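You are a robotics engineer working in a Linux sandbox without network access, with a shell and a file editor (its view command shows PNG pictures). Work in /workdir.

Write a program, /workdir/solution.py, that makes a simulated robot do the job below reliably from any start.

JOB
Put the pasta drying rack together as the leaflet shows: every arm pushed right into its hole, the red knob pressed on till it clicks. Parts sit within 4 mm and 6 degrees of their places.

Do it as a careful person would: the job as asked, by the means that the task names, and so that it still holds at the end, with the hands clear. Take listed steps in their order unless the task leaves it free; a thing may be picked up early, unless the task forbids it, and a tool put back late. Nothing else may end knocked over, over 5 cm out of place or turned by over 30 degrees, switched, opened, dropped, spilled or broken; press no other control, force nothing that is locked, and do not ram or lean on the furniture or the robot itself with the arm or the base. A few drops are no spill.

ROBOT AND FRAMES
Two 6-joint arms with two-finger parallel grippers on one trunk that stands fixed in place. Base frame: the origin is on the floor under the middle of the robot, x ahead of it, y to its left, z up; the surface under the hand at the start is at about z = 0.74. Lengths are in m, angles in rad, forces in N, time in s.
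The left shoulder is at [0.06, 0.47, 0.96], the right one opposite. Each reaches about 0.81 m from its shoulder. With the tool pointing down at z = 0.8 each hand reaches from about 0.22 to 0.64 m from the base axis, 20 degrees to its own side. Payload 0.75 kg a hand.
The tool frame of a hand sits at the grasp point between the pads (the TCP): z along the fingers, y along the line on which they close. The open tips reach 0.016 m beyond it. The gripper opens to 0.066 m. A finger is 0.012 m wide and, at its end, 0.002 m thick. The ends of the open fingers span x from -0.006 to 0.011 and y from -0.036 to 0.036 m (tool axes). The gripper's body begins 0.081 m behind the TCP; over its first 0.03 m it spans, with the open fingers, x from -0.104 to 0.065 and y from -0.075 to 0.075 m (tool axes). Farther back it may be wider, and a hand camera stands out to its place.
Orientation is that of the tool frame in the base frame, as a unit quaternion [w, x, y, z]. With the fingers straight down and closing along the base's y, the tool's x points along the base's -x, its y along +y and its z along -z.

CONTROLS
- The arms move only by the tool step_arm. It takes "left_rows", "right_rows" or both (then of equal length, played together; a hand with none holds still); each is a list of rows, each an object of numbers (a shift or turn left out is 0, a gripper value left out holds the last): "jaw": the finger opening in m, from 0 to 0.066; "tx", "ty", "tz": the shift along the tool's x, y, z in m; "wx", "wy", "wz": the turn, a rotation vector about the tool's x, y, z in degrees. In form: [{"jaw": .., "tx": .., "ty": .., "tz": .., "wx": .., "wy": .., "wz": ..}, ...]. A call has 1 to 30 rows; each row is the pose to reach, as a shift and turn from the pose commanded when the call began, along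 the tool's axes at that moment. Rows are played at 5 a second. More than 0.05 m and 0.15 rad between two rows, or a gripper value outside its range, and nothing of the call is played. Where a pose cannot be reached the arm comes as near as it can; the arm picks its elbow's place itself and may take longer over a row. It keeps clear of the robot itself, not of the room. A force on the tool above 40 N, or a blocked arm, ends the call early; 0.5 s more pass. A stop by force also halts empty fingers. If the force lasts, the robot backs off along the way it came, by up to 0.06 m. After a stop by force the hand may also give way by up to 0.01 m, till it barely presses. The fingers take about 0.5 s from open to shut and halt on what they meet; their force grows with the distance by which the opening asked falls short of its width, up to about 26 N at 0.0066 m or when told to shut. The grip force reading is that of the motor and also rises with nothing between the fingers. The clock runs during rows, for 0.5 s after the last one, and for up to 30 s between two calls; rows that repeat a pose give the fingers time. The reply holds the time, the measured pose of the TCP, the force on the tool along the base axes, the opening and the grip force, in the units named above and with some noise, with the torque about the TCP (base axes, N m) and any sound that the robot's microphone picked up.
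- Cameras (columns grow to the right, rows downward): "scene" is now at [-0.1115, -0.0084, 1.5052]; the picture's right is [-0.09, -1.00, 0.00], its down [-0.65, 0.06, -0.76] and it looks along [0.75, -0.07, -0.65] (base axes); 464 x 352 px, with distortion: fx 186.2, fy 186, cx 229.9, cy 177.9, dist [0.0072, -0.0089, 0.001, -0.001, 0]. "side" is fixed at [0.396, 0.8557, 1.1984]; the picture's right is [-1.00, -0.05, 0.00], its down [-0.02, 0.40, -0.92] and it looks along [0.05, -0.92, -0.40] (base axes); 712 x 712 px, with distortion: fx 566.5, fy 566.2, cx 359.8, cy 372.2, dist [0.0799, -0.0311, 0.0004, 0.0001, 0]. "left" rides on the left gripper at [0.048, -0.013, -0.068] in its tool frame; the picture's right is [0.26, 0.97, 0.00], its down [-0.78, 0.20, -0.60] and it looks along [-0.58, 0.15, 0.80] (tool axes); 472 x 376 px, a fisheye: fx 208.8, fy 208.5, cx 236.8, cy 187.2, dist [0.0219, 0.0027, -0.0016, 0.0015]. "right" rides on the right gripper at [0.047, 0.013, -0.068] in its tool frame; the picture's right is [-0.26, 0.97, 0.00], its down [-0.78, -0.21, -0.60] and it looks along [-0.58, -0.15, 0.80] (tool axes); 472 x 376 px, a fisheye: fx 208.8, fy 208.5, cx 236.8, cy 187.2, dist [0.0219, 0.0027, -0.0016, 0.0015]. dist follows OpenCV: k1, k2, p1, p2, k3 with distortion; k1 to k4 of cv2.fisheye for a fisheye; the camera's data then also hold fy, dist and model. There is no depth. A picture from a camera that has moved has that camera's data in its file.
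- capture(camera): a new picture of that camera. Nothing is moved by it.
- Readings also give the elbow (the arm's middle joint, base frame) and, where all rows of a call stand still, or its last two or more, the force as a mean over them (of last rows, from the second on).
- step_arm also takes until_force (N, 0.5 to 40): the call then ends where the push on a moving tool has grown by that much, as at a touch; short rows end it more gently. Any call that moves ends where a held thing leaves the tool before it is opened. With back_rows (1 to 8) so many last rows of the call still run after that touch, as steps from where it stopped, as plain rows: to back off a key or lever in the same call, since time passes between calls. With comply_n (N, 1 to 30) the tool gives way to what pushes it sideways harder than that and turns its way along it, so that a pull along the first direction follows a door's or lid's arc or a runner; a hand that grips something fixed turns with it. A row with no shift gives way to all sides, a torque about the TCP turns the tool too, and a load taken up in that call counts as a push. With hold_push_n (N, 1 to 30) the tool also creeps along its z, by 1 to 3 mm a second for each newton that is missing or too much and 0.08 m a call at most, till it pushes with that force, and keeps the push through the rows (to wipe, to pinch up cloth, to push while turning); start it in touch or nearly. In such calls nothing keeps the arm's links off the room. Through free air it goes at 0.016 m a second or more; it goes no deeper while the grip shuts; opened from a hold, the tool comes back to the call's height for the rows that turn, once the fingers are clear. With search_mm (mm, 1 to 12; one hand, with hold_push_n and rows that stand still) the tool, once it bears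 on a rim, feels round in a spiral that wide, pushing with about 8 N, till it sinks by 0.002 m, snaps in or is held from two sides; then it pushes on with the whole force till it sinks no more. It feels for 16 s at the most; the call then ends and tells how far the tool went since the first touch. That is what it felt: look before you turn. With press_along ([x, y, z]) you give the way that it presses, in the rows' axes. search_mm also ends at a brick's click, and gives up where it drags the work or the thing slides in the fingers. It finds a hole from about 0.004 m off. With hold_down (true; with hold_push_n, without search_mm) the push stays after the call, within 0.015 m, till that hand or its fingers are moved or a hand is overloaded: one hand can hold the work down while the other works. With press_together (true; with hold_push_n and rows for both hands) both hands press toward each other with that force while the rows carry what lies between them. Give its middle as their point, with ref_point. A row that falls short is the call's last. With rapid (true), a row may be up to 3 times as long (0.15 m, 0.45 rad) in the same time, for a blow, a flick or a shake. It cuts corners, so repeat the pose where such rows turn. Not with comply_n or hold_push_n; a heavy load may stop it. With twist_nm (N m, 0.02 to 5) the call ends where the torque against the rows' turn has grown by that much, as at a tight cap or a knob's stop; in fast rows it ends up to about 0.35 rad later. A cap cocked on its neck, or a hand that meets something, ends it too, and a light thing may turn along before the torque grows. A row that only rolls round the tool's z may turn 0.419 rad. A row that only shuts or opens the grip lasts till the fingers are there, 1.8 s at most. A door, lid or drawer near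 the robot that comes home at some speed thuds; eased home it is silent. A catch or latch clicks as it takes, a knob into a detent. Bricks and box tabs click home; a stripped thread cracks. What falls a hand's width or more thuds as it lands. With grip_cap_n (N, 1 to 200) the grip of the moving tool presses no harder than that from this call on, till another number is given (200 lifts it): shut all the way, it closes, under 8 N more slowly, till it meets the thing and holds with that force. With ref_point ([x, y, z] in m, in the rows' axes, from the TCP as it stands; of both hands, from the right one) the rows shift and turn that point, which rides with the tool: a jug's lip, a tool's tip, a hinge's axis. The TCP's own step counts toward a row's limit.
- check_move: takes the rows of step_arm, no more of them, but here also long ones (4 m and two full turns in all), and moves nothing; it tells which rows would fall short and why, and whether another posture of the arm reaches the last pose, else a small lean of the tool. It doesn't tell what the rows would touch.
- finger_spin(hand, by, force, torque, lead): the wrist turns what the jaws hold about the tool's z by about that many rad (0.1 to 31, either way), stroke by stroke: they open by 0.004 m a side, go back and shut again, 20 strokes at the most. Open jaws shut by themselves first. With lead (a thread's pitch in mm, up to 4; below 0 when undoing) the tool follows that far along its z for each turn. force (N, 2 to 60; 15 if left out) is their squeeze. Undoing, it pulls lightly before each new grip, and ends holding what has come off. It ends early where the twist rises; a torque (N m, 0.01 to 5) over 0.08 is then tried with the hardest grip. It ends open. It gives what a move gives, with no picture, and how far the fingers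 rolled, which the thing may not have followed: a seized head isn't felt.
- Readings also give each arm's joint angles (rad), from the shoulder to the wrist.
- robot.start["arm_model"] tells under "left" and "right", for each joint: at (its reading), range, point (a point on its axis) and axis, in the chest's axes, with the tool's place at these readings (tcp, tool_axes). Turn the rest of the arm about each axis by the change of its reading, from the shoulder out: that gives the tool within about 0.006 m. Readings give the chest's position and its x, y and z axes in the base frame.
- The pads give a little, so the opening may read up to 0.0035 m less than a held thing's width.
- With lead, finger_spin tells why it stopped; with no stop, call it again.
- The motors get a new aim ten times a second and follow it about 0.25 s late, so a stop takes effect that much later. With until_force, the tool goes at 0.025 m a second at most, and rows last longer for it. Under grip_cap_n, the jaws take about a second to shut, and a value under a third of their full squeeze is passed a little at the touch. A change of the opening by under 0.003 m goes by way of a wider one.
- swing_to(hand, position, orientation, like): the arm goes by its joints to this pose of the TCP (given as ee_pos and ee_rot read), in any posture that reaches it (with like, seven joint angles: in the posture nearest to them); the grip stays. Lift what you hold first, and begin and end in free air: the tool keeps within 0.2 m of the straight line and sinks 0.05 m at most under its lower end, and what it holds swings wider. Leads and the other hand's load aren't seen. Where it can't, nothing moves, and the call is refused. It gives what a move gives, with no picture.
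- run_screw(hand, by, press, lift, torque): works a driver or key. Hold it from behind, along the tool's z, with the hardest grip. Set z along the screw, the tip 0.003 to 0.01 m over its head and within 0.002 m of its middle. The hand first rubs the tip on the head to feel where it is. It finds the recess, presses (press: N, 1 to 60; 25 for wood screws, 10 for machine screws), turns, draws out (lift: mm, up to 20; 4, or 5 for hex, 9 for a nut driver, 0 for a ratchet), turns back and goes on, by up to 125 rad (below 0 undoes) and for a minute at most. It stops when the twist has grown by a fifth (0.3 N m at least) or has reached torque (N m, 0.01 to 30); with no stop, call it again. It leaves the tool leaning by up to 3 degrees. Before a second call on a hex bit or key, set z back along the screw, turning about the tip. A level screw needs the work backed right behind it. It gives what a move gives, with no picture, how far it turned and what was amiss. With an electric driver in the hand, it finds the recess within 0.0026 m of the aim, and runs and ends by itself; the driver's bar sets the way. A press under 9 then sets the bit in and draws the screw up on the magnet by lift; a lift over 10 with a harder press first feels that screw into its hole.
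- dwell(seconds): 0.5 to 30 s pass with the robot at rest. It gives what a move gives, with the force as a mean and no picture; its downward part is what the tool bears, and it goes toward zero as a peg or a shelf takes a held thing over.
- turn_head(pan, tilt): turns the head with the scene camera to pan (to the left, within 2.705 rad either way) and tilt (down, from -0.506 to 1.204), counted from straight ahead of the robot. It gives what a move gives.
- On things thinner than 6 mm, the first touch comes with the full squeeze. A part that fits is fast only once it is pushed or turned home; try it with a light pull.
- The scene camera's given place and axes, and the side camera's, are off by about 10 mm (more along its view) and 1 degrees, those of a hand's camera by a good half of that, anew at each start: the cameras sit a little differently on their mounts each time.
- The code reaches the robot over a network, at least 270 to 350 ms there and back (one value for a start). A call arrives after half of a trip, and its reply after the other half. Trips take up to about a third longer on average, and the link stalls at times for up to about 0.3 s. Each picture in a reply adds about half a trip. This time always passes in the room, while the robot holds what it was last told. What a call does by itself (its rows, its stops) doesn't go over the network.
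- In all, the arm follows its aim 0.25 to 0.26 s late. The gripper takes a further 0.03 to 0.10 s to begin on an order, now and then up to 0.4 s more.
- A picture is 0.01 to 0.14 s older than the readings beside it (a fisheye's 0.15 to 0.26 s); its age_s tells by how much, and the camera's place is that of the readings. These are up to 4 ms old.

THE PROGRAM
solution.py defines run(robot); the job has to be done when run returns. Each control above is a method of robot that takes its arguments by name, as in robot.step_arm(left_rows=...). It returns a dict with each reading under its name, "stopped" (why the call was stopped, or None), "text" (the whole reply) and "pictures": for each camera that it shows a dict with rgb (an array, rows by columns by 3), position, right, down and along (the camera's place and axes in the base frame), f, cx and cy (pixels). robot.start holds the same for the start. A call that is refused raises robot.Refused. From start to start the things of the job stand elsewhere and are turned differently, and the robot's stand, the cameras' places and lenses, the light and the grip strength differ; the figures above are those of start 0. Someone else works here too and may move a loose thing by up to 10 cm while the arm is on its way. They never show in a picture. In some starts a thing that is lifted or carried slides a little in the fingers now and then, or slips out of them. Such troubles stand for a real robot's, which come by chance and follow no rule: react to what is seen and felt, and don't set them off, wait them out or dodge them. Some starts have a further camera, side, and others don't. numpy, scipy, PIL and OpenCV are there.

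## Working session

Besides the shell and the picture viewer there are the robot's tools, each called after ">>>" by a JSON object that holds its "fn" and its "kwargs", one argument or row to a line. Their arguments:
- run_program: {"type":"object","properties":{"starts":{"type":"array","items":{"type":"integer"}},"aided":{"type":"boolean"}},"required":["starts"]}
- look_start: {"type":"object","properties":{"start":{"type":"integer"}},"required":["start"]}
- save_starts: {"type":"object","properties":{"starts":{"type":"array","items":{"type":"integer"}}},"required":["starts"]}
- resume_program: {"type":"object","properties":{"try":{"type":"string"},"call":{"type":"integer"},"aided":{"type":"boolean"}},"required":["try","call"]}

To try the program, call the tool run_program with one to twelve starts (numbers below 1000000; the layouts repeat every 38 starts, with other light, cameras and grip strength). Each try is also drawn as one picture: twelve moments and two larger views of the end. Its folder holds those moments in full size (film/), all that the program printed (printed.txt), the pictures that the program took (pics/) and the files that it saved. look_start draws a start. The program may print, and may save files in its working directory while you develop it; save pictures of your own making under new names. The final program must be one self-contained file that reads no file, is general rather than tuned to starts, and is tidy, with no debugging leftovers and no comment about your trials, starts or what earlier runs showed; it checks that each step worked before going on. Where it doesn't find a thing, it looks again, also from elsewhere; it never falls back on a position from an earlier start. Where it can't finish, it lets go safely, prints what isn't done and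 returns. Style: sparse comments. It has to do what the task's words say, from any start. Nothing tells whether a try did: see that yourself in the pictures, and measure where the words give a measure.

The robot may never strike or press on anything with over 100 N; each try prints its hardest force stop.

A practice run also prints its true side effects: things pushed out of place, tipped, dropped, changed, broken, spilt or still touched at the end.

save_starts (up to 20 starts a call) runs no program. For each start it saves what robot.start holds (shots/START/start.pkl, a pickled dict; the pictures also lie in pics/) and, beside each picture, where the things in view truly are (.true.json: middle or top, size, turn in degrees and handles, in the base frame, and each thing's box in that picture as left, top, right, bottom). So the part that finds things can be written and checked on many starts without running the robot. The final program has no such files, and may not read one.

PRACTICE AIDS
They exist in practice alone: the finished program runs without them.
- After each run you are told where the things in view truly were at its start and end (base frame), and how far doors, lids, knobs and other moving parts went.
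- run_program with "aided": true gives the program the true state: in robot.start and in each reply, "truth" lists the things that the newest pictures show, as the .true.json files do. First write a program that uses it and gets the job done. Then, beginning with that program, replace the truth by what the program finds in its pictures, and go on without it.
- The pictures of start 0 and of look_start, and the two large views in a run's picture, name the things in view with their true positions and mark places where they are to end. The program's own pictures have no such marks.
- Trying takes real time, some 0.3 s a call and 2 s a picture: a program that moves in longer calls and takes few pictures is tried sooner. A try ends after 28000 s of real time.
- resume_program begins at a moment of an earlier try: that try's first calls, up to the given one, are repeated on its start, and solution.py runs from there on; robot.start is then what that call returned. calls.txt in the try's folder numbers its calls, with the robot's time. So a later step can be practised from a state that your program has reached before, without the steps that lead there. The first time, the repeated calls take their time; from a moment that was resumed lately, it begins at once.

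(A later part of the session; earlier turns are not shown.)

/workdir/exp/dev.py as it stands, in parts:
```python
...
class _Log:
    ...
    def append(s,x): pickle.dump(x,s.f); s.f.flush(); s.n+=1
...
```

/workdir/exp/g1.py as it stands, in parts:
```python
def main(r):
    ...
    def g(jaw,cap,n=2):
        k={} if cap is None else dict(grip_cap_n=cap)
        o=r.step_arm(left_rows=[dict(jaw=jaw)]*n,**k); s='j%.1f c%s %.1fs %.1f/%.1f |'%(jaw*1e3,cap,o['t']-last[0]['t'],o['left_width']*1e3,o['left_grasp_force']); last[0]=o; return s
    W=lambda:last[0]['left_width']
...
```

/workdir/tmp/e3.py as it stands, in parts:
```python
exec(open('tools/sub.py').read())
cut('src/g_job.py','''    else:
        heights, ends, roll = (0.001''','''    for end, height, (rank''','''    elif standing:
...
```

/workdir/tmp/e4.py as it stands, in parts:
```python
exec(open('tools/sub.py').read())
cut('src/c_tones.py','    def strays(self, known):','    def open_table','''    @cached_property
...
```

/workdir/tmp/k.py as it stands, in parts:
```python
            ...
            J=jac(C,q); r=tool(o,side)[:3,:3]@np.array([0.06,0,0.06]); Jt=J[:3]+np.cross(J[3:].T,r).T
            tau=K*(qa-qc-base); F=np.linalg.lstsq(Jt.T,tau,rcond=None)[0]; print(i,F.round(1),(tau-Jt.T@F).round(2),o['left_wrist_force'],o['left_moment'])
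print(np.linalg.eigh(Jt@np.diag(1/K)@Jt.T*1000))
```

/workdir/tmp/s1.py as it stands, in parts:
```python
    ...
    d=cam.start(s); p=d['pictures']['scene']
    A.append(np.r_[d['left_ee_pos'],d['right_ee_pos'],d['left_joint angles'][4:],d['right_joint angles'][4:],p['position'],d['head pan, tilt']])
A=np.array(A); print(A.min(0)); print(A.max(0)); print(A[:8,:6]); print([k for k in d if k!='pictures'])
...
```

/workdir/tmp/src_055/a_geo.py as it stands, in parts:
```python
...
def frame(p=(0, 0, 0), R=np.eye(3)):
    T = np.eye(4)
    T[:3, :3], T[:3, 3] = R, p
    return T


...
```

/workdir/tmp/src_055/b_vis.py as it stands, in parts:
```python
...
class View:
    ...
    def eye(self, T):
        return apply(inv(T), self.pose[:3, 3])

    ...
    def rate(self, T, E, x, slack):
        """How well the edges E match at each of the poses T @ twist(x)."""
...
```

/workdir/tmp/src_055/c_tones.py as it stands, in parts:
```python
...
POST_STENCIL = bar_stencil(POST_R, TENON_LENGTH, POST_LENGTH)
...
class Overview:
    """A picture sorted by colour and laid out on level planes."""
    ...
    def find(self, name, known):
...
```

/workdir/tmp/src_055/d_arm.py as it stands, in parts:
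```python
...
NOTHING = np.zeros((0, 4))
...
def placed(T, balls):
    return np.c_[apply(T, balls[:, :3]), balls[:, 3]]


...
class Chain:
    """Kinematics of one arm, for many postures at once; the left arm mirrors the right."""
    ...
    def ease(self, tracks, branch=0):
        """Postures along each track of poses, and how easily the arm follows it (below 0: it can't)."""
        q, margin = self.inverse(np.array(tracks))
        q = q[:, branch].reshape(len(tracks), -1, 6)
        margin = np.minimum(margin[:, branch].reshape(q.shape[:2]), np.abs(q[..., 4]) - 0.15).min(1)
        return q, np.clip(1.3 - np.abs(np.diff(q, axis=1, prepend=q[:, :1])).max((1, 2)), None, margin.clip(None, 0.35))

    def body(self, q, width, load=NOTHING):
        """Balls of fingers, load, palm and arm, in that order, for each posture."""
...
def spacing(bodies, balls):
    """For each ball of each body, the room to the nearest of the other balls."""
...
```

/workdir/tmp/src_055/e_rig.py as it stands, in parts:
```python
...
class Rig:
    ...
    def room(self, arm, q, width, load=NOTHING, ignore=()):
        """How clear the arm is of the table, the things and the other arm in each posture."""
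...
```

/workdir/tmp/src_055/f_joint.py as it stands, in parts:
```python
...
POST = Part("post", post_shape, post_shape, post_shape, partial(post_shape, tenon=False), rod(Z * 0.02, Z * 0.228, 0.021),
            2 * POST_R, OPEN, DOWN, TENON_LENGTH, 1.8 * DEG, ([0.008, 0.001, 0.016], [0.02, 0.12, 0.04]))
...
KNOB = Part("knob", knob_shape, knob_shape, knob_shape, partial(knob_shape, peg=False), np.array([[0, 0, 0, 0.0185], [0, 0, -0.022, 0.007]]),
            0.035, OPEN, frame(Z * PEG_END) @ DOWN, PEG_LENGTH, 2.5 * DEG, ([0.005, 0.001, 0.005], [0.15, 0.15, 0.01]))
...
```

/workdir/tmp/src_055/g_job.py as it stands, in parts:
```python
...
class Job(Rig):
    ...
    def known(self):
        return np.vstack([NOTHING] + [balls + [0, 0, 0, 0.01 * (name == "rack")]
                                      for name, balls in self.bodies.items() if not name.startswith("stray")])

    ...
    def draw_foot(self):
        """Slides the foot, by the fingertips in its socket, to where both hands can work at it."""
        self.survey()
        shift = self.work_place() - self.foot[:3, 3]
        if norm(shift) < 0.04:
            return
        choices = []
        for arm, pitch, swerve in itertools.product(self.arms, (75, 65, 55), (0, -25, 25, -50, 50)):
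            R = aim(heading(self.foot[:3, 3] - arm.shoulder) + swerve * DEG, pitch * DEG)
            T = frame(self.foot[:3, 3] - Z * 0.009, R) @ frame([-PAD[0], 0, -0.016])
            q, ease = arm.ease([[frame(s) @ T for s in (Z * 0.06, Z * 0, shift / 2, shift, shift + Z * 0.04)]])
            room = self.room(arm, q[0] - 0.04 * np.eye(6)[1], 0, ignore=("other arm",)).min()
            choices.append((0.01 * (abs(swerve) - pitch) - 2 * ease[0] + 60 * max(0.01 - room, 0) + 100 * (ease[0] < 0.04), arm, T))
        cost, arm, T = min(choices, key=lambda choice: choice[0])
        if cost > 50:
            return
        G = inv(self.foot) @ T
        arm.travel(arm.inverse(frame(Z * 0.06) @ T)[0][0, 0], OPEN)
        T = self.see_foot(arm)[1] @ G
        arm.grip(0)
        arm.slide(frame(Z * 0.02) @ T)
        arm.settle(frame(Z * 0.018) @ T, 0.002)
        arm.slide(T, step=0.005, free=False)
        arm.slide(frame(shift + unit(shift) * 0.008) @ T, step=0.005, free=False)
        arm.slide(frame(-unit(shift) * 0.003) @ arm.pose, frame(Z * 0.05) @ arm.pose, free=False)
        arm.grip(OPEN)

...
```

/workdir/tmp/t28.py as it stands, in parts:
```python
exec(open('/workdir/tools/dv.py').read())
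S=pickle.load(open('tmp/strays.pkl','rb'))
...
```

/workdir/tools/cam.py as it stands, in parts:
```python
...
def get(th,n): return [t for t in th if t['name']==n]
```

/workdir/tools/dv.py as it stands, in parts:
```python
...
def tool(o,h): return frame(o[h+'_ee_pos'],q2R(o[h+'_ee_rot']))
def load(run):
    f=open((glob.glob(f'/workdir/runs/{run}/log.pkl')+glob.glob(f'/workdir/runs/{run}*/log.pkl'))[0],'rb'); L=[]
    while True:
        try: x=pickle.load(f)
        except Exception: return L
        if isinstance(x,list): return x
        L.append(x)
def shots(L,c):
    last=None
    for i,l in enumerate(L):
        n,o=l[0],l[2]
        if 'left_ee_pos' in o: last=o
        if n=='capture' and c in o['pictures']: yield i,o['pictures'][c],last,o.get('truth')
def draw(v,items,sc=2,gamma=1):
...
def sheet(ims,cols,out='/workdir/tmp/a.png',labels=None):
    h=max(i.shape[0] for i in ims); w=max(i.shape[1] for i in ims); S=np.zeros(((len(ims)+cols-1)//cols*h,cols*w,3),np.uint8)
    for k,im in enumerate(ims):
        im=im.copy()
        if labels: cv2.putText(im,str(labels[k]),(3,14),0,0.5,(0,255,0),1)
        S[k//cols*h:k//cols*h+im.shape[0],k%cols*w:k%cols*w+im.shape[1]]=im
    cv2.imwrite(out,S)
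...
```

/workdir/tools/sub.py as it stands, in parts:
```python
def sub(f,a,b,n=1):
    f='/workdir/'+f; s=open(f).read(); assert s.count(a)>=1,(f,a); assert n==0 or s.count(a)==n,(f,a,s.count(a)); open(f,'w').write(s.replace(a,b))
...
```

View /workdir/tmp/a.png

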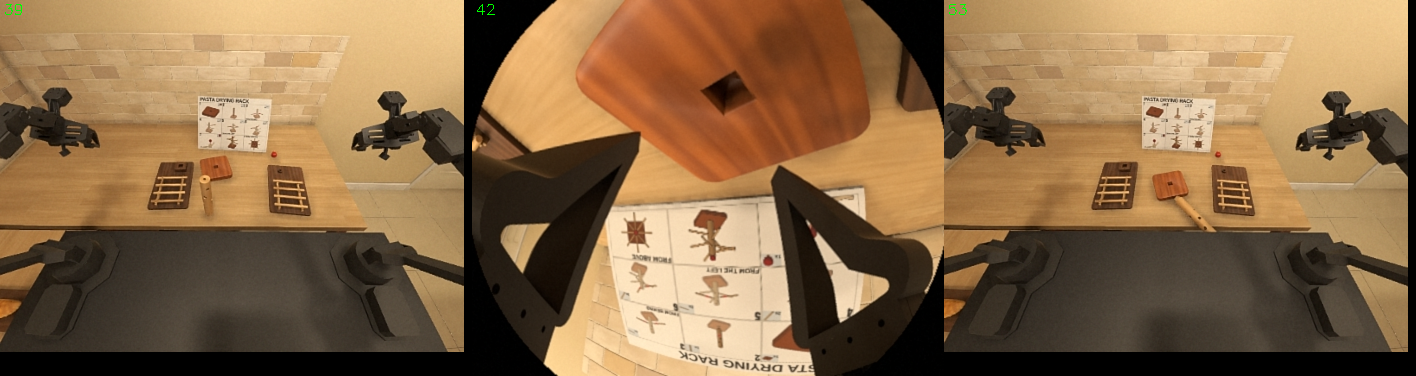

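```bash
cd /workdir && sed -n 1,110p src/d_arm.py; python - <<'E'
exec(open('/workdir/tools/dv.py').read())
L=load('055_start253'); C=Chain('left'); P=placed(frame([0.309,0.078,0.74]),POST.balls)
for i in range(38,53):
    n,k,o=L[i]
    if 'left_ee_pos' not in o: continue
    q=np.delete(o['left_joint angles'],2); B=C.body(q,o['left_width'],NOTHING)[0]
    d=norm(B[:,None,:3]-P[:,:3],axis=2)-B[:,None,3]-P[:,3]; a,b=np.unravel_index(d.argmin(),d.shape)
    print(i,n,q.round(2),tool(o,'left')[:3,2].round(2),d.min().round(3),a,B[a].round(3),o['left_wrist_force'])
v=View(L[39][2]['pictures']['scene']); v.pose=frame([-0.0155,-0.0158,0])@v.pose; s=Overview(v)
for T in s.find('post',NOTHING): print(T[:3,3],T[:3,2],s.rate('wood',POST_STENCIL,T))
E
```

```text
# ---------------------------------------------------------------- arm geometry and path planning

SHOULDER = np.array([0.06, -0.47, 0.96])
UPPER, FORE, HAND, BEND = 0.30594, 0.3, 0.2, 0.1974
LOW = np.array([-3.054, -1.815, 0.035, -3.054, -1.833, -3.054])
HIGH = np.array([3.054, 1.2217, 3.107, 3.054, 2.199, 3.054])

# Bodies are sets of balls: x, y, z, radius.
FINGER = np.array([[3, 2, 11, 6], [3, 4, 0, 9], [3, 7, -13, 13], [-7, 11, -28, 13], [14, 11, -28, 13],
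                   [-10, 15, -42, 15], [18, 15, -42, 15], [3, 18, -62, 22]]) / 1000
PALM = np.array([[x, y, -85, 20] for x in (-11, 17) for y in (-60, -30, 0, 30, 60)]
                + [[56, 13, -80, 14], [-4, 0, -110, 32], [0, 0, -145, 37], [0, 0, -175, 35], [0, 0, -200, 35],
                   [-80, 0, -112, 30], [-45, 0, -120, 20]]) / 1000
NOTHING = np.zeros((0, 4))


def rod(a, b, r):
    n = int(norm(np.subtract(b, a)) / max(1.2 * r, 0.015)) + 2
    return np.c_[np.linspace(a, b, n), np.full(n, r)]


def placed(T, balls):
    return np.c_[apply(T, balls[:, :3]), balls[:, 3]]


def shell(balls):
    """Points on the skin of the balls."""
    return (balls[:, None, :3] + balls[:, None, 3:] * unit(lattice(*[(-1, 0, 1)] * 3))).reshape(-1, 3)


RAILS = np.vstack([rod([-0.135, y, 0.009], [0.028, y, 0.009], 0.008) for y in (-0.047, 0.047)])


def spin(axis, angles):
    return rot(np.outer(angles, axis))


class Chain:
    """Kinematics of one arm, for many postures at once; the left arm mirrors the right."""

    def __init__(self, side):
        self.flip = np.array([1, -1.0 if side == "left" else 1, 1])
        self.shoulder = SHOULDER * self.flip

    def links(self, q):
        q = np.atleast_2d(q)
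        base = spin(Z, q[:, 0])
        elbow = SHOULDER + (base @ spin(Y, q[:, 1] + BEND))[..., 2] * UPPER
        fore = base @ spin(Y, q[:, 1] + q[:, 2])
        wrist = elbow + fore[..., 2] * FORE
        R = fore @ spin(Z, q[:, 3]) @ spin(Y, q[:, 4]) @ spin(Z, q[:, 5])
        T = np.tile(np.eye(4), (len(q), 1, 1))
        T[:, :3, :3], T[:, :3, 3] = R * np.outer(self.flip, self.flip), (wrist + R[..., 2] * HAND) * self.flip
        return elbow * self.flip, wrist * self.flip, T

    def forward(self, q):
        T = self.links(q)[2]
        return T if np.ndim(q) == 2 else T[0]

    def inverse(self, T):
        """Both wrist solutions for each pose, and their margin to the limits (below 0: out of reach)."""
        T = np.reshape(T, (-1, 4, 4))
        R = T[:, :3, :3] * np.outer(self.flip, self.flip)
        w = T[:, :3, 3] * self.flip - R[..., 2] * HAND - SHOULDER
        reach = norm(w, axis=1)
        d = np.clip(reach, 0.05, UPPER + FORE - 1e-6)
        yaw, lean = np.arctan2(w[:, 1], w[:, 0]), np.arctan2(norm(w[:, :2], axis=1), w[:, 2])
        upper = lean - np.arccos((UPPER ** 2 + d * d - FORE ** 2) / (2 * UPPER * d))
        fore = lean + np.arccos((FORE ** 2 + d * d - UPPER ** 2) / (2 * FORE * d))
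        W = (spin(Z, yaw) @ spin(Y, fore)).transpose(0, 2, 1) @ R
        q = np.stack([np.c_[yaw, upper - BEND, fore - upper + BEND, np.arctan2(s * W[:, 1, 2], s * W[:, 0, 2]),
                            s * np.arccos(np.clip(W[:, 2, 2], -1, 1)), np.arctan2(s * W[:, 2, 1], -s * W[:, 2, 0])]
                      for s in (1, -1)], 1)
        margin = np.minimum(np.minimum(q - LOW, HIGH - q).min(2), 6 * (UPPER + FORE - reach)[:, None])
        return q, margin

    def trace(self, poses, q):
        """The postures that lead on from q through the poses; None if the arm can't follow."""
        path = []
        for options, margin in zip(*self.inverse(np.array(poses))):
            k = np.abs(options - q).max(1).argmin()
            if margin[k] < 0 or np.abs(options[k] - q).max() > 1.7:
                return None
            q = options[k]
            path.append(q)

    def ease(self, tracks, branch=0):
        """Postures along each track of poses, and how easily the arm follows it (below 0: it can't)."""
        q, margin = self.inverse(np.array(tracks))
        q = q[:, branch].reshape(len(tracks), -1, 6)
        margin = np.minimum(margin[:, branch].reshape(q.shape[:2]), np.abs(q[..., 4]) - 0.15).min(1)
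        return q, np.clip(1.3 - np.abs(np.diff(q, axis=1, prepend=q[:, :1])).max((1, 2)), None, margin.clip(None, 0.35))

    def body(self, q, width, load=NOTHING):
        """Balls of fingers, load, palm and arm, in that order, for each posture."""
        elbow, wrist, T = self.links(q)
        finger = FINGER + [0, width / 2, 0, 0]
        hand = np.vstack([finger, finger * [1, -1, 1, 1], load, PALM * np.r_[self.flip, 1]])
        centres = hand[:, :3] @ T[:, :3, :3].transpose(0, 2, 1) + T[:, None, :3, 3]
        arm = [wrist + (elbow - wrist) * t for t in np.linspace(0.13, 1, 7)] + [(elbow + self.shoulder) / 2]
        radii = np.r_[hand[:, 3], [0.036] * 6, 0.05, 0.05]
        centres = np.concatenate([centres, np.stack(arm, 1)], 1)
        return np.concatenate([centres, np.broadcast_to(radii[:, None], centres.shape[:2] + (1,))], 2)


def spacing(bodies, balls):
    """For each ball of each body, the room to the nearest of the other balls."""
    if not len(balls):
        return np.ones(bodies.shape[:2])
38 swing_to [ 0.19 -0.65  2.03 -0.12  1.17  0.2 ] [ 0.58 -0.   -0.82] 0.329 14 [0.292 0.391 1.154 0.015] [6.6, -2.0, 3.8]
40 swing_to [ 0.43  0.18  1.38 -0.06  1.06  0.12] [ 0.47 -0.16 -0.87] 0.23 25 [0.457 0.228 1.138 0.02 ] [-10.0, 5.2, -3.0]
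41 swing_to [0.66 1.02 0.73 0.01 0.95 0.03] [ 0.33 -0.27 -0.9 ] 0.113 35 [0.421 0.187 1.035 0.036] [-17.9, 13.1, 1.3]
43 step_arm [0.66 1.02 0.73 0.01 0.94 0.03] [ 0.34 -0.28 -0.9 ] 0.113 35 [0.421 0.187 1.035 0.036] [-17.9, 13.7, -0.1]
44 step_arm [ 0.67  1.05  0.81 -0.06  0.83  0.18] [ 0.37 -0.24 -0.9 ] 0.101 35 [0.417 0.186 1.008 0.036] [-0.8, 0.6, 4.6]
45 step_arm [ 0.67  1.06  0.79 -0.06  0.83  0.19] [ 0.37 -0.24 -0.9 ] 0.101 35 [0.419 0.185 1.006 0.036] [-19.4, 14.1, 3.3]
46 step_arm [ 0.67  1.08  0.82 -0.05  0.78  0.18] [ 0.37 -0.25 -0.89] 0.098 35 [0.418 0.185 0.994 0.036] [-6.4, 4.7, 6.3]
47 step_arm [ 0.91  0.87  1.22 -0.26  0.62  0.59] [ 0.38 -0.25 -0.89] -0.002 34 [0.341 0.109 1.    0.036] [13.4, -13.9, -2.0]
48 step_arm [ 0.92  0.87  1.22 -0.27  0.62  0.6 ] [ 0.39 -0.25 -0.89] -0.004 34 [0.338 0.108 1.001 0.036] [10.9, -8.7, 1.1]
49 step_arm [ 0.92  0.78  1.2  -0.24  0.72  0.56] [ 0.38 -0.25 -0.89] 0.019 33 [0.36  0.079 1.025 0.036] [1.0, -0.8, -7.9]
50 step_arm [ 0.92  0.78  1.2  -0.24  0.72  0.56] [ 0.39 -0.25 -0.89] 0.021 33 [0.36  0.079 1.027 0.036] [8.1, -11.9, -5.0]
51 swing_to [ 0.55  0.07  1.61 -0.17  0.94  0.4 ] [ 0.5  -0.15 -0.85] 0.175 14 [0.435 0.204 1.082 0.015] [11.4, -6.7, 1.6]
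52 swing_to [ 0.19 -0.65  2.03 -0.1   1.15  0.24] [ 0.58 -0.02 -0.81] 0.326 14 [0.295 0.387 1.156 0.015] [6.6, -1.7, 4.2]
[0.304 0.068 0.743] [0. 0. 1.] 0.8716950146183684
[0.2714 0.0707 0.764 ] [0.9848 0.1736 0.    ] 0.7862955590185083
```

```bash
cd /workdir && python - <<'E'
exec(open('tools/sub.py').read())
sub('src/g_job.py','''            room = self.room(arm, q[0] - 0.04 * np.eye(6)[1], 0, ignore=("other arm",)).min()
            choices.append((0.01 * (abs(swerve) - pitch) - 2 * ease[0] + 60 * max(0.01 - room, 0) + 100 * (ease[0] < 0.04), arm, T))''',
'''            room = spacing(arm.body(q[0], 0), self.known()).min()
            cost = 0.01 * (abs(swerve) - pitch) - 2 * ease[0] + 40 * max(0.04 - room, 0)
            choices.append((cost + 100 * (ease[0] < 0.04 or room < 0.015), arm, T))''')
E
sed -n 110,156p src/d_arm.py; sed -n '/^ 6[5-9][0-9] /p' runs/055_start255/dev.txt | grep -v "creep\|cmp" | cut -c1-190 | head -24;  sed -n '/^ 8[3-9][0-9] /p;/^ 9[0-9][0-9] /p' runs/055_start261/dev.txt | grep -v "creep\|cmp" | cut -c1-190
```

```text
        return np.ones(bodies.shape[:2])
    P, O = np.float32(bodies[..., :3].reshape(-1, 3)), np.float32(balls[:, :3])
    near = [(np.sqrt(np.maximum((p * p).sum(1)[:, None] - 2 * p @ O.T + (O * O).sum(1), 0)) - np.float32(balls[:, 3])).min(1)
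            for p in np.array_split(P, len(P) // 4000 + 1)]
    return np.concatenate(near).reshape(bodies.shape[:2]) - bodies[..., 3]


def steps(a, b, size=0.06):
    n = int(np.abs((b - a) * [1, 1, 1, 0.55, 0.55, 0.45]).max() / size) + 1
    return a + np.outer(np.arange(1, n + 1) / n, b - a)


def find_path(chain, start, goal, room):
    """Via postures from start to goal that keep clear of everything; room rates postures."""
    rng = np.random.default_rng(1)
    ends = room(np.array([start, goal]))
    nodes = [start, goal]
    for q in (start, goal):
        T = chain.forward(q)
        for up, back in ((0.06, 0), (0, 0.06), (0.06, 0.06), (0.15, 0.03), (0.1, 0.12), (0.25, 0.1)):
            lifted = chain.trace([frame(Z * up * t) @ T @ frame(-Z * back * t) for t in (0.3, 0.6, 1)], q)
            nodes += [] if lifted is None else [lifted[-1]]
    mixes = start + np.outer(rng.random(60), goal - start) + rng.normal([0, -0.35, 0, 0, 0, 0], 0.3, (60, 6))
    mixes = np.clip(mixes, LOW + 0.1, HIGH - 0.1)
    nodes = np.vstack([nodes, mixes[room(mixes) > 0.05][:16]])
    cost = norm((nodes[:, None] - nodes) * [1, 1, 1, 0.3, 0.4, 0.2], axis=2) + 0.05
    checked = set()
    while True:
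        total, before = dijkstra(np.where(np.isfinite(cost), cost, 0), indices=0, return_predecessors=True)
        if not np.isfinite(total[1]):
            return None
        route = [1]
        while route[0]:
            route.insert(0, before[route[0]])
        fresh = [edge for edge in zip(route, route[1:]) if edge not in checked]
        if not fresh:
            return nodes[route]
        for a, b in fresh:
            path = steps(nodes[a], nodes[b], 0.025)
            free, tips = room(path), chain.forward(path)[:, :3, 3]
            away = norm(tips[:, None] - chain.forward(nodes[:2])[:, :3, 3], axis=2)
            needed = np.minimum((ends - 0.004 + 0.1 * away).min(1), 0.015)
            wanted = np.minimum((ends + 0.4 * away).min(1), 0.05)
            cost[a, b] += np.inf if (free < needed).any() else 12 * np.maximum(wanted - free, 0).sum()
            checked.add((a, b))


 654    progress [ 7.4 -0.1] [-0.2 -0.7] 27N {0: 29.0, 1: 28.6, 2: 26.6, 3: 28.8, 4: 29.0, 5: 28.6, 6: 28.3, 7: 7.0} [0]
 657    progress [29.8  4.5] [-0.3 -0.4] 3N {0: 29.0, 1: 28.6, 2: 27.1, 3: 28.5, 4: 29.6, 5: 28.7, 6: 28.8, 7: 29.1} [1]
 659    progress [29.8  9.4] [-0.9 -0.9] 3N {0: 28.5, 1: 27.8, 2: 26.8, 3: 28.3, 4: 28.7, 5: 29.6, 6: 28.2, 7: 28.7} [3]
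 661    progress [34.6 10.3] [-1.6 -1.6] 2N {0: 28.4, 1: 29.1, 2: 26.7, 3: 29.4, 4: 28.3, 5: 28.5, 6: 28.9, 7: 28.3} [3]
 667    see rack 0.59 0 [ 4.7 -6.2 -0.7 -0.3 -0.6 -0.9]
 667    see arm 8 0.88 1 [ 1.6  0.3  5.8  0.4 -0.8 -0. ]
 667   gauge 7 27.7 {0: 29.0, 1: 28.6, 2: 27.3, 3: 28.8, 4: 29.0, 5: 29.1, 6: 28.3, 7: 28.6}
 667 STEP set_knob ()
 674 SURVEY t=969 real=1061 foot [ 0.464 -0.008] [([0.455, -0.001, 0.753], -165.0, 0)] {'post': 0, 'arm': 0, 'knob': 1, 'stray arm': 0} {0: 29.0, 1: 28.6, 2: 27.3, 3: 28.8, 4: 29.0, 5: 29.1,
 678   knob seen [ 0.6011 -0.393   0.779 ] tilt 1 head -115 [([0.595, -0.385, 0.773], 179.0, 0)]
 680 MOVED top knob [ 0.595 -0.385  0.773] [ 0.554 -0.359  0.77 ] 103
 680   knob seen [ 0.5526 -0.362   0.7712] tilt 104 head 149 [([0.554, -0.359, 0.77], -100.0, 103)]
 685   knob seen [ 0.5503 -0.3616  0.7703] tilt 103 head 148 [([0.554, -0.359, 0.77], -100.0, 103)]
 686    see knob 0.84 0 [-0.7 -0.6  2.3 -0.6  0.7  0.1]
 692   gripped right knob 0.0333 [-0.6 -0.1  0.4  0.1  0.  -0. ]
 694    see held knob 0.82 0 [ 0.4 -0.  -0.8  2.  -0.6 -0. ]
 833    see rack 0.63 1 [-1.1  1.9 -1.3  0.7 -0.8 -1.3]
 833    see arm 8 0.93 1 [ 0.6  1.4  7.5  1.5 -0.2  0. ]
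 833   gauge 7 29.5 {0: 28.8, 1: 24.4, 2: 28.6, 3: 28.3, 4: 28.1, 5: 29.5, 6: 27.8, 7: 28.5}
 833 STEP set_knob ()
 838 SURVEY t=1131 real=1305 foot [ 0.48  -0.028] [([0.476, -0.025, 0.753], -31.0, 0)] {'post': 0, 'arm': 0, 'knob': 1, 'stray arm': 0} {0: 28.8, 1: 24.4, 2: 28.6, 3: 28.3, 4: 28.1, 5: 29.5,
 841   knob seen [ 0.6167 -0.2942  0.7797] tilt 2 head -87 [([0.616, -0.296, 0.773], -18.0, 0)]
 845 MOVED top knob [ 0.616 -0.296  0.773] [ 0.575 -0.302  0.774] 178
 845    see knob 0.48 0 [-0.   0.   0.  -1.8  0.5 -0. ]
 845   knob seen [ 0.5765 -0.3041  0.7719] tilt 6 head 73 [([0.575, -0.302, 0.774], -77.0, 178)]
 846    see knob 0.43 16 [-19.6  15.8 -27.8   7.5   5.3  -0.5]
 846 TROUBLE Unseen("the knob wasn't seen where it should be") [('set_knob', 1872), ('press_knob', 1854), ('fetch_any', 1575), ('fetch', 1561), ('g', 1983), ('close_on', 1526), ('locate', 20
 852 SURVEY t=1149 real=1322 foot [ 0.476 -0.024] [([0.476, -0.025, 0.753], -31.0, 0)] {'post': 0, 'arm': 0, 'knob': 1, 'stray arm': 0} {0: 28.8, 1: 24.4, 2: 28.6, 3: 28.3, 4: 28.1, 5: 29.5,
 855   knob seen [ 0.5746 -0.2966  0.7717] tilt 2 head 143 [([0.576, -0.302, 0.773], -77.0, 180)]
 858   knob seen [ 0.5733 -0.2993  0.7688] tilt 179 head -8 [([0.576, -0.302, 0.773], -77.0, 180)]
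 860   knob seen [ 0.5751 -0.3018  0.7696] tilt 175 head -45 [([0.576, -0.302, 0.773], -77.0, 180)]
 861    see knob 0.77 0 [-0.7  2.4 -1.5 -0.5 -0.5 -0. ]
 867   gripped right knob 0.0312 [ 0.3 -0.1  0.6  0.3 -0.1 -0.3]
 869    see held knob 0.81 1 [ 0.2 -2.8 -1.4 -4.3  4.3  0. ]
 869 TROUBLE Stuck("the knob can't be brought to its hole like this") [('set_knob', 1872), ('press_knob', 1855), ('bring', 1634)]
 871    see held knob 0.85 0 [ 0.  -1.3 -0.7  2.2 -0.3  0. ]
 880 PUT BACK
 883 MOVED top knob [ 0.575 -0.297  0.825] [ 0.495 -0.519  0.758] 103
 883 SURVEY t=1193 real=1361 foot [ 0.476 -0.024] [([0.476, -0.025, 0.753], -31.0, 0)] {'post': 0, 'arm': 0, 'knob': 1, 'stray arm': 0} {0: 28.8, 1: 24.4, 2: 28.6, 3: 28.3, 4: 28.1, 5: 29.5,
 886   knob seen [ 0.4935 -0.5194  0.7569] tilt 106 head 69 [([0.495, -0.519, 0.758], -172.0, 103)]
 888   knob seen [ 0.4955 -0.5156  0.758 ] tilt 101 head 68 [([0.495, -0.519, 0.758], -172.0, 103)]
 889    see knob 0.83 0 [-0.5 -2.5  3.3  1.6  0.1  0.1]
 897   gripped right knob 0.0333 [ 0.8 -0.  -0.7  0.1 -0.1  0.2]
 899    see held knob 0.79 0 [ 0.6  0.1 -0.7 -0.8  1.8 -0. ]
 899 TROUBLE Stuck("the knob can't be brought to its hole like this") [('set_knob', 1872), ('press_knob', 1855), ('bring', 1634)]
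 901    see held knob 0.78 0 [ 0.  -0.1 -0.  -0.   0.2 -0. ]
 909 PUT BACK
 912 MOVED top knob [ 0.494 -0.519  0.809] [ 0.484 -0.588  0.755] 70
 912 SURVEY t=1236 real=1395 foot [ 0.476 -0.024] [([0.476, -0.025, 0.753], -31.0, 0)] {'post': 0, 'arm': 0, 'knob': 1, 'stray arm': 0} {0: 28.8, 1: 24.4, 2: 28.6, 3: 28.3, 4: 28.1, 5: 29.5,
 915   knob seen [ 0.4811 -0.5962  0.7575] tilt 71 head -121 [([0.484, -0.588, 0.755], -91.0, 70)]
 918   knob seen [ 0.4764 -0.5963  0.7566] tilt 72 head -123 [([0.484, -0.588, 0.755], -91.0, 70)]
 919    see knob 0.79 0 [-2.3  1.8  3.2 -0.9  0.8 -0.6]
 925   gripped right knob 0.033 [-1.2 -0.1  0.3  0.3 -0.3  0.1]
 927    see held knob 0.76 0 [-0.1  1.4  1.1  0.2  0.9 -0. ]
 935    see held knob 0.73 0 [ 0.8  0.6 -0.5  1.1  4.2  0. ]
 936    see knob 0.77 1 [ 1.1 -7.3 -2.4  1.7  0.3  0. ]
 950    progress [4.5 0.6] [-1.4 -1.1] 25N [([0.476, -0.025, 1.005], 53.0, 0)] [0]
 952    progress [9.6 1. ] [-2.  -1.4] 26N [([0.476, -0.025, 1.001], 53.0, 0)] [0]
 953 NOTE step_arm ['heard: snap']
 954   pressed True [([0.476, -0.025, 1.001], 53.0, 0)]
 959    see rack 0.66 0 [-0.5  1.8 -1.1  0.6 -0.1 -1.5]
 959    see knob on the post 0.88 1 [ 0.7  0.9  1.4  0.2  0.1 -0. ]
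 959 STEP stand_clear ()
 963 END real=1465 {'step_arm': 778, 'swing_to': 297, 'capture': 279, 'turn_head': 0}
```

```bash
cd /workdir && python - <<'E'
exec(open('/workdir/tools/dv.py').read())
ims=[];lab=[]
for run,a,b,K in (('055_start255',674,681,[0.595,-0.385,0.773]),('055_start261',838,847,[0.616,-0.296,0.773])):
    L=load(run); C=Chain('right'); P=placed(frame(K),KNOB.balls); qb=None
    for i in range(a,b):
        n,k,o=L[i]
        if n=='capture':
            print(i,k['camera'],[(t['centre'],t['tilt']) for t in o['truth'] if t['name']=='top knob'])
            if k['camera']!='scene': ims.append(list(o['pictures'].values())[0]['rgb'][...,::-1]); lab.append(i)
            continue
        q=np.delete(o['right_joint angles'],2); Q=q[None] if qb is None else np.linspace(qb,q,30); qb=q
        B=C.body(Q,o['right_width'],NOTHING)
        print(i,n,round(o['t'],1),o['right_ee_pos'],tool(o,'right')[:3,2].round(2),q.round(2),o['right_width'],spacing(B,P).min().round(3),o.get('heard'))
sheet(ims[:6],3,labels=lab)
E
```

```text
674 scene [([0.595, -0.385, 0.773], 0)]
675 swing_to 972.7 [0.4597, -0.4102, 1.0441] [ 0.45 -0.3  -0.84] [ 0.37 -0.08  1.82 -0.52  1.1   1.05] 0.0414 0.262 None
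676 swing_to 974.5 [0.5482, -0.3382, 0.897] [ 0.5  -0.5  -0.71] [ 0.54  0.5   1.62 -0.92  1.02  1.86] 0.0414 0.106 None
677 step_arm 976.0 [0.5498, -0.337, 0.8978] [ 0.5  -0.49 -0.71] [ 0.54  0.5   1.61 -0.92  1.02  1.86] 0.0655 0.108 None
678 right [([0.595, -0.385, 0.773], 0)]
679 swing_to 978.9 [0.5828, -0.3634, 0.8136] [ 0.36 -0.61 -0.71] [ 0.47  0.8   1.37 -0.9   1.11  2.03] 0.0655 0.024 None
680 right [([0.554, -0.359, 0.77], 103)]
838 scene [([0.616, -0.296, 0.773], 0)]
839 swing_to 1133.7 [0.4751, -0.3738, 1.0552] [ 0.54 -0.25 -0.8 ] [ 0.44 -0.05  1.78 -0.56  1.05  0.94] 0.066 0.276 None
840 swing_to 1135.3 [0.5522, -0.239, 0.9004] [ 0.64 -0.33 -0.69] [ 0.68  0.55  1.53 -0.96  0.93  1.69] 0.066 0.117 None
841 right [([0.616, -0.296, 0.773], 0)]
842 swing_to 1137.6 [0.556, -0.2505, 0.9226] [ 0.65 -0.32 -0.69] [ 0.66  0.5   1.54 -0.93  0.93  1.65] 0.066 0.117 None
843 swing_to 1138.8 [0.5922, -0.2718, 0.8778] [ 0.64 -0.32 -0.7 ] [ 0.57  0.62  1.48 -0.97  0.84  1.66] 0.066 0.076 None
844 swing_to 1139.9 [0.5911, -0.2686, 0.8179] [ 0.64 -0.31 -0.7 ] [ 0.58  0.74  1.5  -1.07  0.76  1.81] 0.066 0.024 None
845 right [([0.575, -0.302, 0.774], 178)]
846 right [([0.576, -0.302, 0.773], 180)]
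```

View /workdir/tmp/a.png

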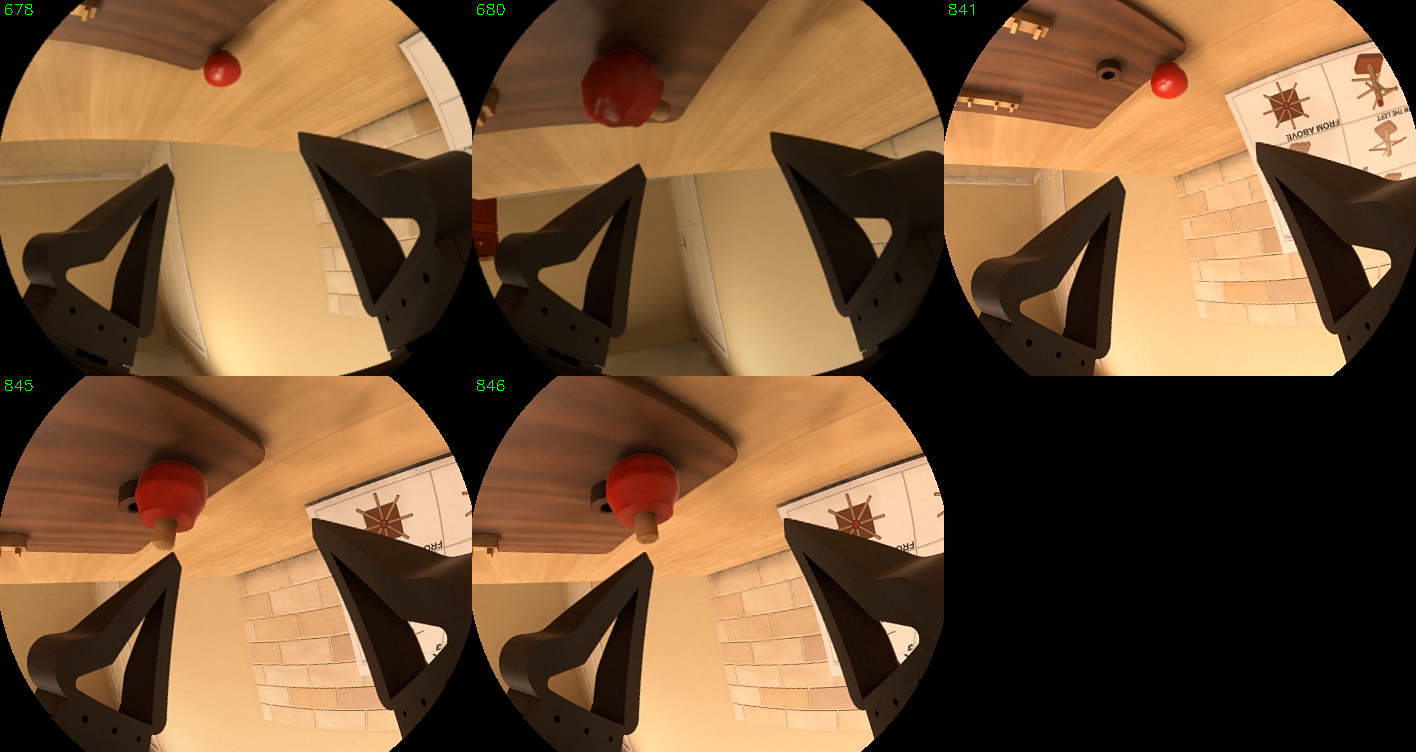

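```bash
cd /workdir && grep "STEP\|progress\|gauge\|TURN\|gripped\|TROUBLE" runs/055_start261/dev.txt | sed -n '/STEP set_dowel (1/,/STEP set_dowel (5/p' | sed 's/  */ /g' | cut -c1-140; echo; grep "STEP\|progress\|gauge\|TURN\|gripped\|TROUBLE" runs/055_start256/dev.txt | sed -n '/STEP set_dowel (4/,/STEP set_knob/p' | sed 's/  */ /g' | cut -c1-140
```

```text
 158 STEP set_dowel (1,)
 165 TURN 63 -98 [([0.472, -0.026, 0.867], -97.0, 0)]
 176 gripped right post 0.0393 [ 0.8 -0. 0.4 -0. -0.1 -0.1]
 196 gripped left arm 0.0105 [-0.6 -0. 0.1 -0.2 0.2 0.1]
 225 progress [ 8. -0.1] [-0.3 -0.7] 27N {0: 28.8, 1: 2.2} [0]
 228 progress [32.3 2.4] [ 0.6 -3.8] 17N {0: 29.2, 1: 17.3} [1]
 230 progress [35.3 3.5] [ 1. -3.9] 17N {0: 28.9, 1: 20.3} [2]
 236 gauge 1 21.4 {0: 29.1, 1: 20.0}
 246 gauge 1 22.7 {0: 28.8, 1: 21.5}
 256 gauge 1 25.6 {0: 29.6, 1: 24.4}
 256 STEP set_dowel (2,)
 275 gripped right arm 0.0107 [ 0.6 -0. -0.1 -0. 0.1 -0.2]
 303 progress [5.7 4. ] [-1.2 -1.2] 27N {0: 29.1, 1: 24.3, 2: 5.6} [2]
 305 progress [14.8 0.4] [-1.5 -0.7] 27N {0: 28.4, 1: 25.3, 2: 14.1} [0]
 308 progress [30. 4.4] [-3. -1.6] 2N {0: 28.2, 1: 24.5, 2: 29.4} [2]
 310 progress [35.1 4.8] [-2.7 -1.8] 2N {0: 28.9, 1: 24.3, 2: 28.8} [2]
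 316 gauge 2 29.3 {0: 29.6, 1: 24.6, 2: 29.5}
 316 STEP set_dowel (3,)
 321 TURN 86 -31 [([0.482, -0.023, 0.867], -31.0, 0)]
 332 gripped right post 0.0393 [-0.5 0. 0.3 0.3 -0.2 0.1]
 352 gripped left arm 0.0107 [-0.1 0. -0.4 0.1 -0.1 0.1]
 373 progress [5.9 2.6] [-0.4 -0.4] 24N {0: 28.8, 1: 24.6, 2: 28.9, 3: 5.0} [1]
 375 progress [10.9 3.4] [-0.2 -0.9] 24N {0: 28.7, 1: 24.5, 2: 29.0, 3: 10.9} [2]
 378 progress [26.3 9.5] [-0.1 -1.5] 3N {0: 29.3, 1: 24.6, 2: 28.4, 3: 15.6} [2]
 380 progress [32.7 10.7] [-0.8 -1.7] 3N {0: 29.4, 1: 24.6, 2: 28.3, 3: 16.6} [3]
 382 progress [38.7 11.3] [-0.7 -2.2] 2N {0: 28.1, 1: 24.7, 2: 29.0, 3: 16.3} [3]
 389 gauge 3 17.5 {0: 29.0, 1: 24.7, 2: 28.6, 3: 15.8}
 399 gauge 3 18.1 {0: 28.6, 1: 24.8, 2: 28.8, 3: 15.9}
 409 gauge 3 20.0 {0: 28.6, 1: 24.8, 2: 29.6, 3: 16.9}
 418 TROUBLE Trouble("arm 4 wouldn't go right in") [('set_dowel', 1848), ('seat_dowel', 1838)]
 430 gauge 3 19.6 {0: 28.8, 1: 24.8, 2: 28.2, 3: 19.9}
 440 gauge 3 23.2 {0: 28.0, 1: 24.8, 2: 27.4, 3: 24.2}
 451 gauge 3 23.9 {0: 28.9, 1: 24.0, 2: 29.1, 3: 24.0}
 461 TROUBLE Trouble("arm 4 wouldn't go right in") [('set_dowel', 1848), ('seat_dowel', 1838)]
 470 gauge 3 23.8 {0: 28.3, 1: 25.0, 2: 29.1, 3: 24.0}
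 480 gauge 3 29.2 {0: 28.4, 1: 25.0, 2: 29.1, 3: 27.7}
 480 STEP set_dowel (4,)
 483 TURN 23 52 [([0.497, -0.046, 0.867], 48.0, 0)]
 493 gripped right post 0.039 [-0.7 0. -0.3 -0. -0.1 0.3]
 513 gripped right arm 0.0107 [ 0.7 0. 0.1 -0.1 0. 0.1]
 537 progress [6.5 0. ] [-0.4 -0.6] 24N {0: 29.0, 1: 24.2, 2: 28.8, 3: 28.9, 4: 5.3} [0]
 540 progress [29.6 4.8] [ 0.7 -2.2] 2N {0: 28.8, 1: 24.6, 2: 28.4, 3: 28.7, 4: 25.4} [2]
 542 progress [34.9 5. ] [ 0.7 -2.2] 3N {0: 27.9, 1: 24.6, 2: 28.4, 3: 28.7, 4: 29.5} [2]
 548 gauge 4 28.9 {0: 28.3, 1: 24.6, 2: 29.2, 3: 28.7, 4: 28.9}
 548 STEP set_dowel (5,)

 459 STEP set_dowel (4,)
 477 gripped right arm 0.0104 [-0.6 -0. 0. -0.1 0. -0. ]
 498 progress [ 7.8 -0. ] [-0. -0.4] 31N {0: 29.1, 1: 28.5, 2: 28.3, 3: 29.3, 4: 7.5} [0]
 501 progress [28.5 4.8] [-0.2 -0.4] 3N {0: 28.6, 1: 28.5, 2: 28.9, 3: 28.0, 4: 29.6} [2]
 503 progress [35. 4.9] [ 2. -0.6] 11N {0: 29.0, 1: 28.5, 2: 29.8, 3: 27.7, 4: 29.6} [2]
 509 gauge 4 28.8 {0: 29.1, 1: 28.5, 2: 28.3, 3: 29.5, 4: 28.1}
 509 STEP set_dowel (5,)
 515 TURN 91 59 [([0.475, -0.038, 0.867], 58.0, 0)]
 526 gripped right post 0.0396 [-0.5 -0. -0.4 -0.1 -0.2 0. ]
 549 gripped left arm 0.0107 [-0.1 0. 0.1 -0.1 0.1 0.1]
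 570 progress [4.4 2.5] [-0.1 1. ] 26N {0: 28.4, 1: 28.3, 2: 28.6, 3: 29.3, 4: 26.6, 5: 4.4} [1]
 572 progress [4.6 7.7] [0.9 1.4] 27N {0: 28.7, 1: 28.1, 2: 29.2, 3: 29.0, 4: 26.6, 5: 4.7} [2]
 593 progress [ 9.4 -0.1] [-1.1 1.9] 27N {0: 28.8, 1: 28.3, 2: 28.8, 3: 28.3, 4: 26.9, 5: 9.1} [0]
 596 progress [29.6 4.9] [-2.2 2.1] 3N {0: 28.7, 1: 29.1, 2: 28.5, 3: 28.2, 4: 27.4, 5: 28.0} [2]
 598 progress [30.4 8.4] [-2.7 3.3] 2N {0: 28.1, 1: 29.0, 2: 28.2, 3: 28.8, 4: 27.2, 5: 28.8} [3]
 600 progress [31.6 12.1] [-2.5 3.8] 3N {0: 28.9, 1: 28.7, 2: 28.4, 3: 29.1, 4: 26.2, 5: 28.5} [3]
 606 gauge 5 29.7 {0: 28.8, 1: 28.3, 2: 28.8, 3: 28.3, 4: 27.3, 5: 29.0}
 606 STEP set_dowel (6,)
 629 gripped right arm 0.0107 [-0.3 0. -0.6 0.2 0.1 -0.1]
 652 progress [2.9 4.6] [ 1. -0.4] 31N {0: 28.7, 1: 28.1, 2: 28.5, 3: 29.1, 4: 26.0, 5: 29.5, 6: 2.7} [1]
 654 progress [12.4 0.1] [ 0.7 -1. ] 31N {0: 28.8, 1: 28.3, 2: 28.8, 3: 28.3, 4: 26.4, 5: 29.0, 6: 11.1} [0]
 657 progress [26.2 7.5] [ 0.9 -1.2] 3N {0: 28.1, 1: 28.3, 2: 29.2, 3: 28.4, 4: 27.4, 5: 28.9, 6: 24.0} [2]
 659 progress [33.5 7.4] [ 1.5 -1.7] 2N {0: 28.8, 1: 28.3, 2: 28.6, 3: 28.7, 4: 26.1, 5: 29.0, 6: 29.4} [2]
 661 progress [37.4 8.1] [ 1.7 -2.2] 3N {0: 29.0, 1: 28.3, 2: 29.2, 3: 28.6, 4: 27.0, 5: 27.9, 6: 29.5} [2]
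 667 gauge 6 29.1 {0: 28.8, 1: 28.3, 2: 28.8, 3: 28.3, 4: 27.3, 5: 29.0, 6: 28.3}
 667 STEP set_dowel (7,)
 673 TURN 90 150 [([0.474, -0.037, 0.867], 149.0, 0)]
 684 gripped right post 0.0392 [-1. -0. 0.4 -0. -0.1 0. ]
 707 gripped left arm 0.0107 [0.7 0. 0.8 0.1 0.3 0.1]
 734 progress [5. 2.6] [-0.3 0.7] 31N {0: 29.2, 1: 28.5, 2: 28.5, 3: 29.3, 4: 25.4, 5: 28.8, 6: 28.9, 7: 3.5} [1]
 736 progress [11. 1.3] [-0. 0.8] 30N {0: 29.3, 1: 28.7, 2: 28.6, 3: 29.0, 4: 25.8, 5: 28.6, 6: 28.5, 7: 9.7} [0]
 739 progress [29.4 6. ] [-0.8 2.3] 3N {0: 28.1, 1: 28.7, 2: 28.9, 3: 28.5, 4: 26.7, 5: 29.4, 6: 28.2, 7: 29.5} [2]
 741 progress [30.6 10.3] [-1.4 2.8] 3N {0: 28.6, 1: 28.5, 2: 29.4, 3: 29.1, 4: 25.2, 5: 30.0, 6: 28.6, 7: 27.6} [3]
 743 progress [32.7 12. ] [-1.2 1.3] 2N {0: 28.5, 1: 27.7, 2: 29.4, 3: 28.1, 4: 26.1, 5: 29.8, 6: 28.1, 7: 28.8} [3]
 749 gauge 7 26.3 {0: 27.8, 1: 28.7, 2: 29.1, 3: 27.7, 4: 27.0, 5: 28.3, 6: 29.0, 7: 29.5}
 759 gauge 7 23.2 {0: 28.1, 1: 28.7, 2: 28.6, 3: 28.9, 4: 27.0, 5: 28.5, 6: 29.0, 7: 28.9}
 769 gauge 7 22.8 {0: 28.1, 1: 28.7, 2: 28.6, 3: 28.9, 4: 26.2, 5: 28.5, 6: 29.0, 7: 28.3}
 780 TROUBLE Trouble("arm 8 wouldn't go right in") [('set_dowel', 1848), ('seat_dowel', 1838)]
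 791 gauge 7 28.3 {0: 28.1, 1: 28.7, 2: 28.6, 3: 28.9, 4: 26.2, 5: 28.5, 6: 29.0, 7: 28.7}
 791 STEP set_knob ()
```

```bash
cd /workdir && cat > tmp/t30.py <<'E'
exec(open('/workdir/tools/dv.py').read())
L=load(sys.argv[1]); idx=int(sys.argv[4]); f=None
for i in range(0,int(sys.argv[3])):
    n,k,o=L[i]
    T=o.get('truth') or []
    for t in T:
        if t['name']=='rack foot': f=np.array(t['centre'])
    if i<int(sys.argv[2]): continue
    if n=='capture':
        p=[t for t in T if t['name']=='rack post']; 
        if not p: continue
        c=np.array(p[0]['centre'])
        for t in T:
            d=np.array(t['centre'])
            if t['name']=='drying arm' and abs(d[2]-0.848-0.01662*idx)<.007:
                ax=c+(c-f)*[1,1,0]*(d[2]-c[2])/0.105; print(i,k['camera'],'%.1f'%(1000*(0.095-norm((d-ax)[:2]))),d,t['yaw'],t['tilt'],c,p[0]['tilt'])
    elif len(sys.argv)>5 and 'left_ee_pos' in o: print('   ',i,n,k.get('hand') or [a for a in k if 'rows' in a],o[sys.argv[5]+'_ee_pos'],o[sys.argv[5]+'_width'],o[sys.argv[5]+'_grasp_force'],o[sys.argv[5]+'_wrist_force'])
E
python tmp/t30.py 055_start256 505 572 4
```

```text
509 right 28.1 [ 0.44  -0.095  0.914] 58.0 11 [ 0.475 -0.038  0.867] 0
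515 scene 28.1 [ 0.44  -0.095  0.914] 58.0 11 [ 0.475 -0.038  0.867] 0
519 right 28.1 [ 0.44  -0.095  0.914] 58.0 11 [ 0.475 -0.038  0.867] 0
521 right 28.1 [ 0.44  -0.095  0.914] 58.0 11 [ 0.475 -0.038  0.867] 0
523 right 28.1 [ 0.44  -0.095  0.914] 58.0 11 [ 0.475 -0.038  0.867] 0
533 right 26.9 [ 0.531 -0.069  0.914] 150.0 11 [ 0.472 -0.035  0.867] 0
539 left 26.9 [ 0.531 -0.069  0.914] 150.0 11 [ 0.472 -0.035  0.867] 0
543 left 26.9 [ 0.531 -0.069  0.914] 150.0 11 [ 0.472 -0.035  0.867] 0
545 left 26.9 [ 0.531 -0.069  0.914] 150.0 11 [ 0.472 -0.035  0.867] 0
551 left 26.9 [ 0.531 -0.069  0.914] 150.0 11 [ 0.472 -0.035  0.867] 0
555 right 26.9 [ 0.531 -0.069  0.914] 150.0 11 [ 0.472 -0.035  0.867] 0
559 left 26.9 [ 0.531 -0.069  0.914] 150.0 11 [ 0.472 -0.035  0.867] 0
560 right 26.9 [ 0.531 -0.069  0.914] 150.0 11 [ 0.472 -0.035  0.867] 0
562 left 26.9 [ 0.531 -0.069  0.914] 150.0 11 [ 0.472 -0.035  0.867] 0
563 right 26.9 [ 0.531 -0.069  0.914] 150.0 11 [ 0.472 -0.035  0.867] 0
570 right 26.6 [ 0.531 -0.071  0.913] 149.0 12 [ 0.472 -0.036  0.868] 1
```

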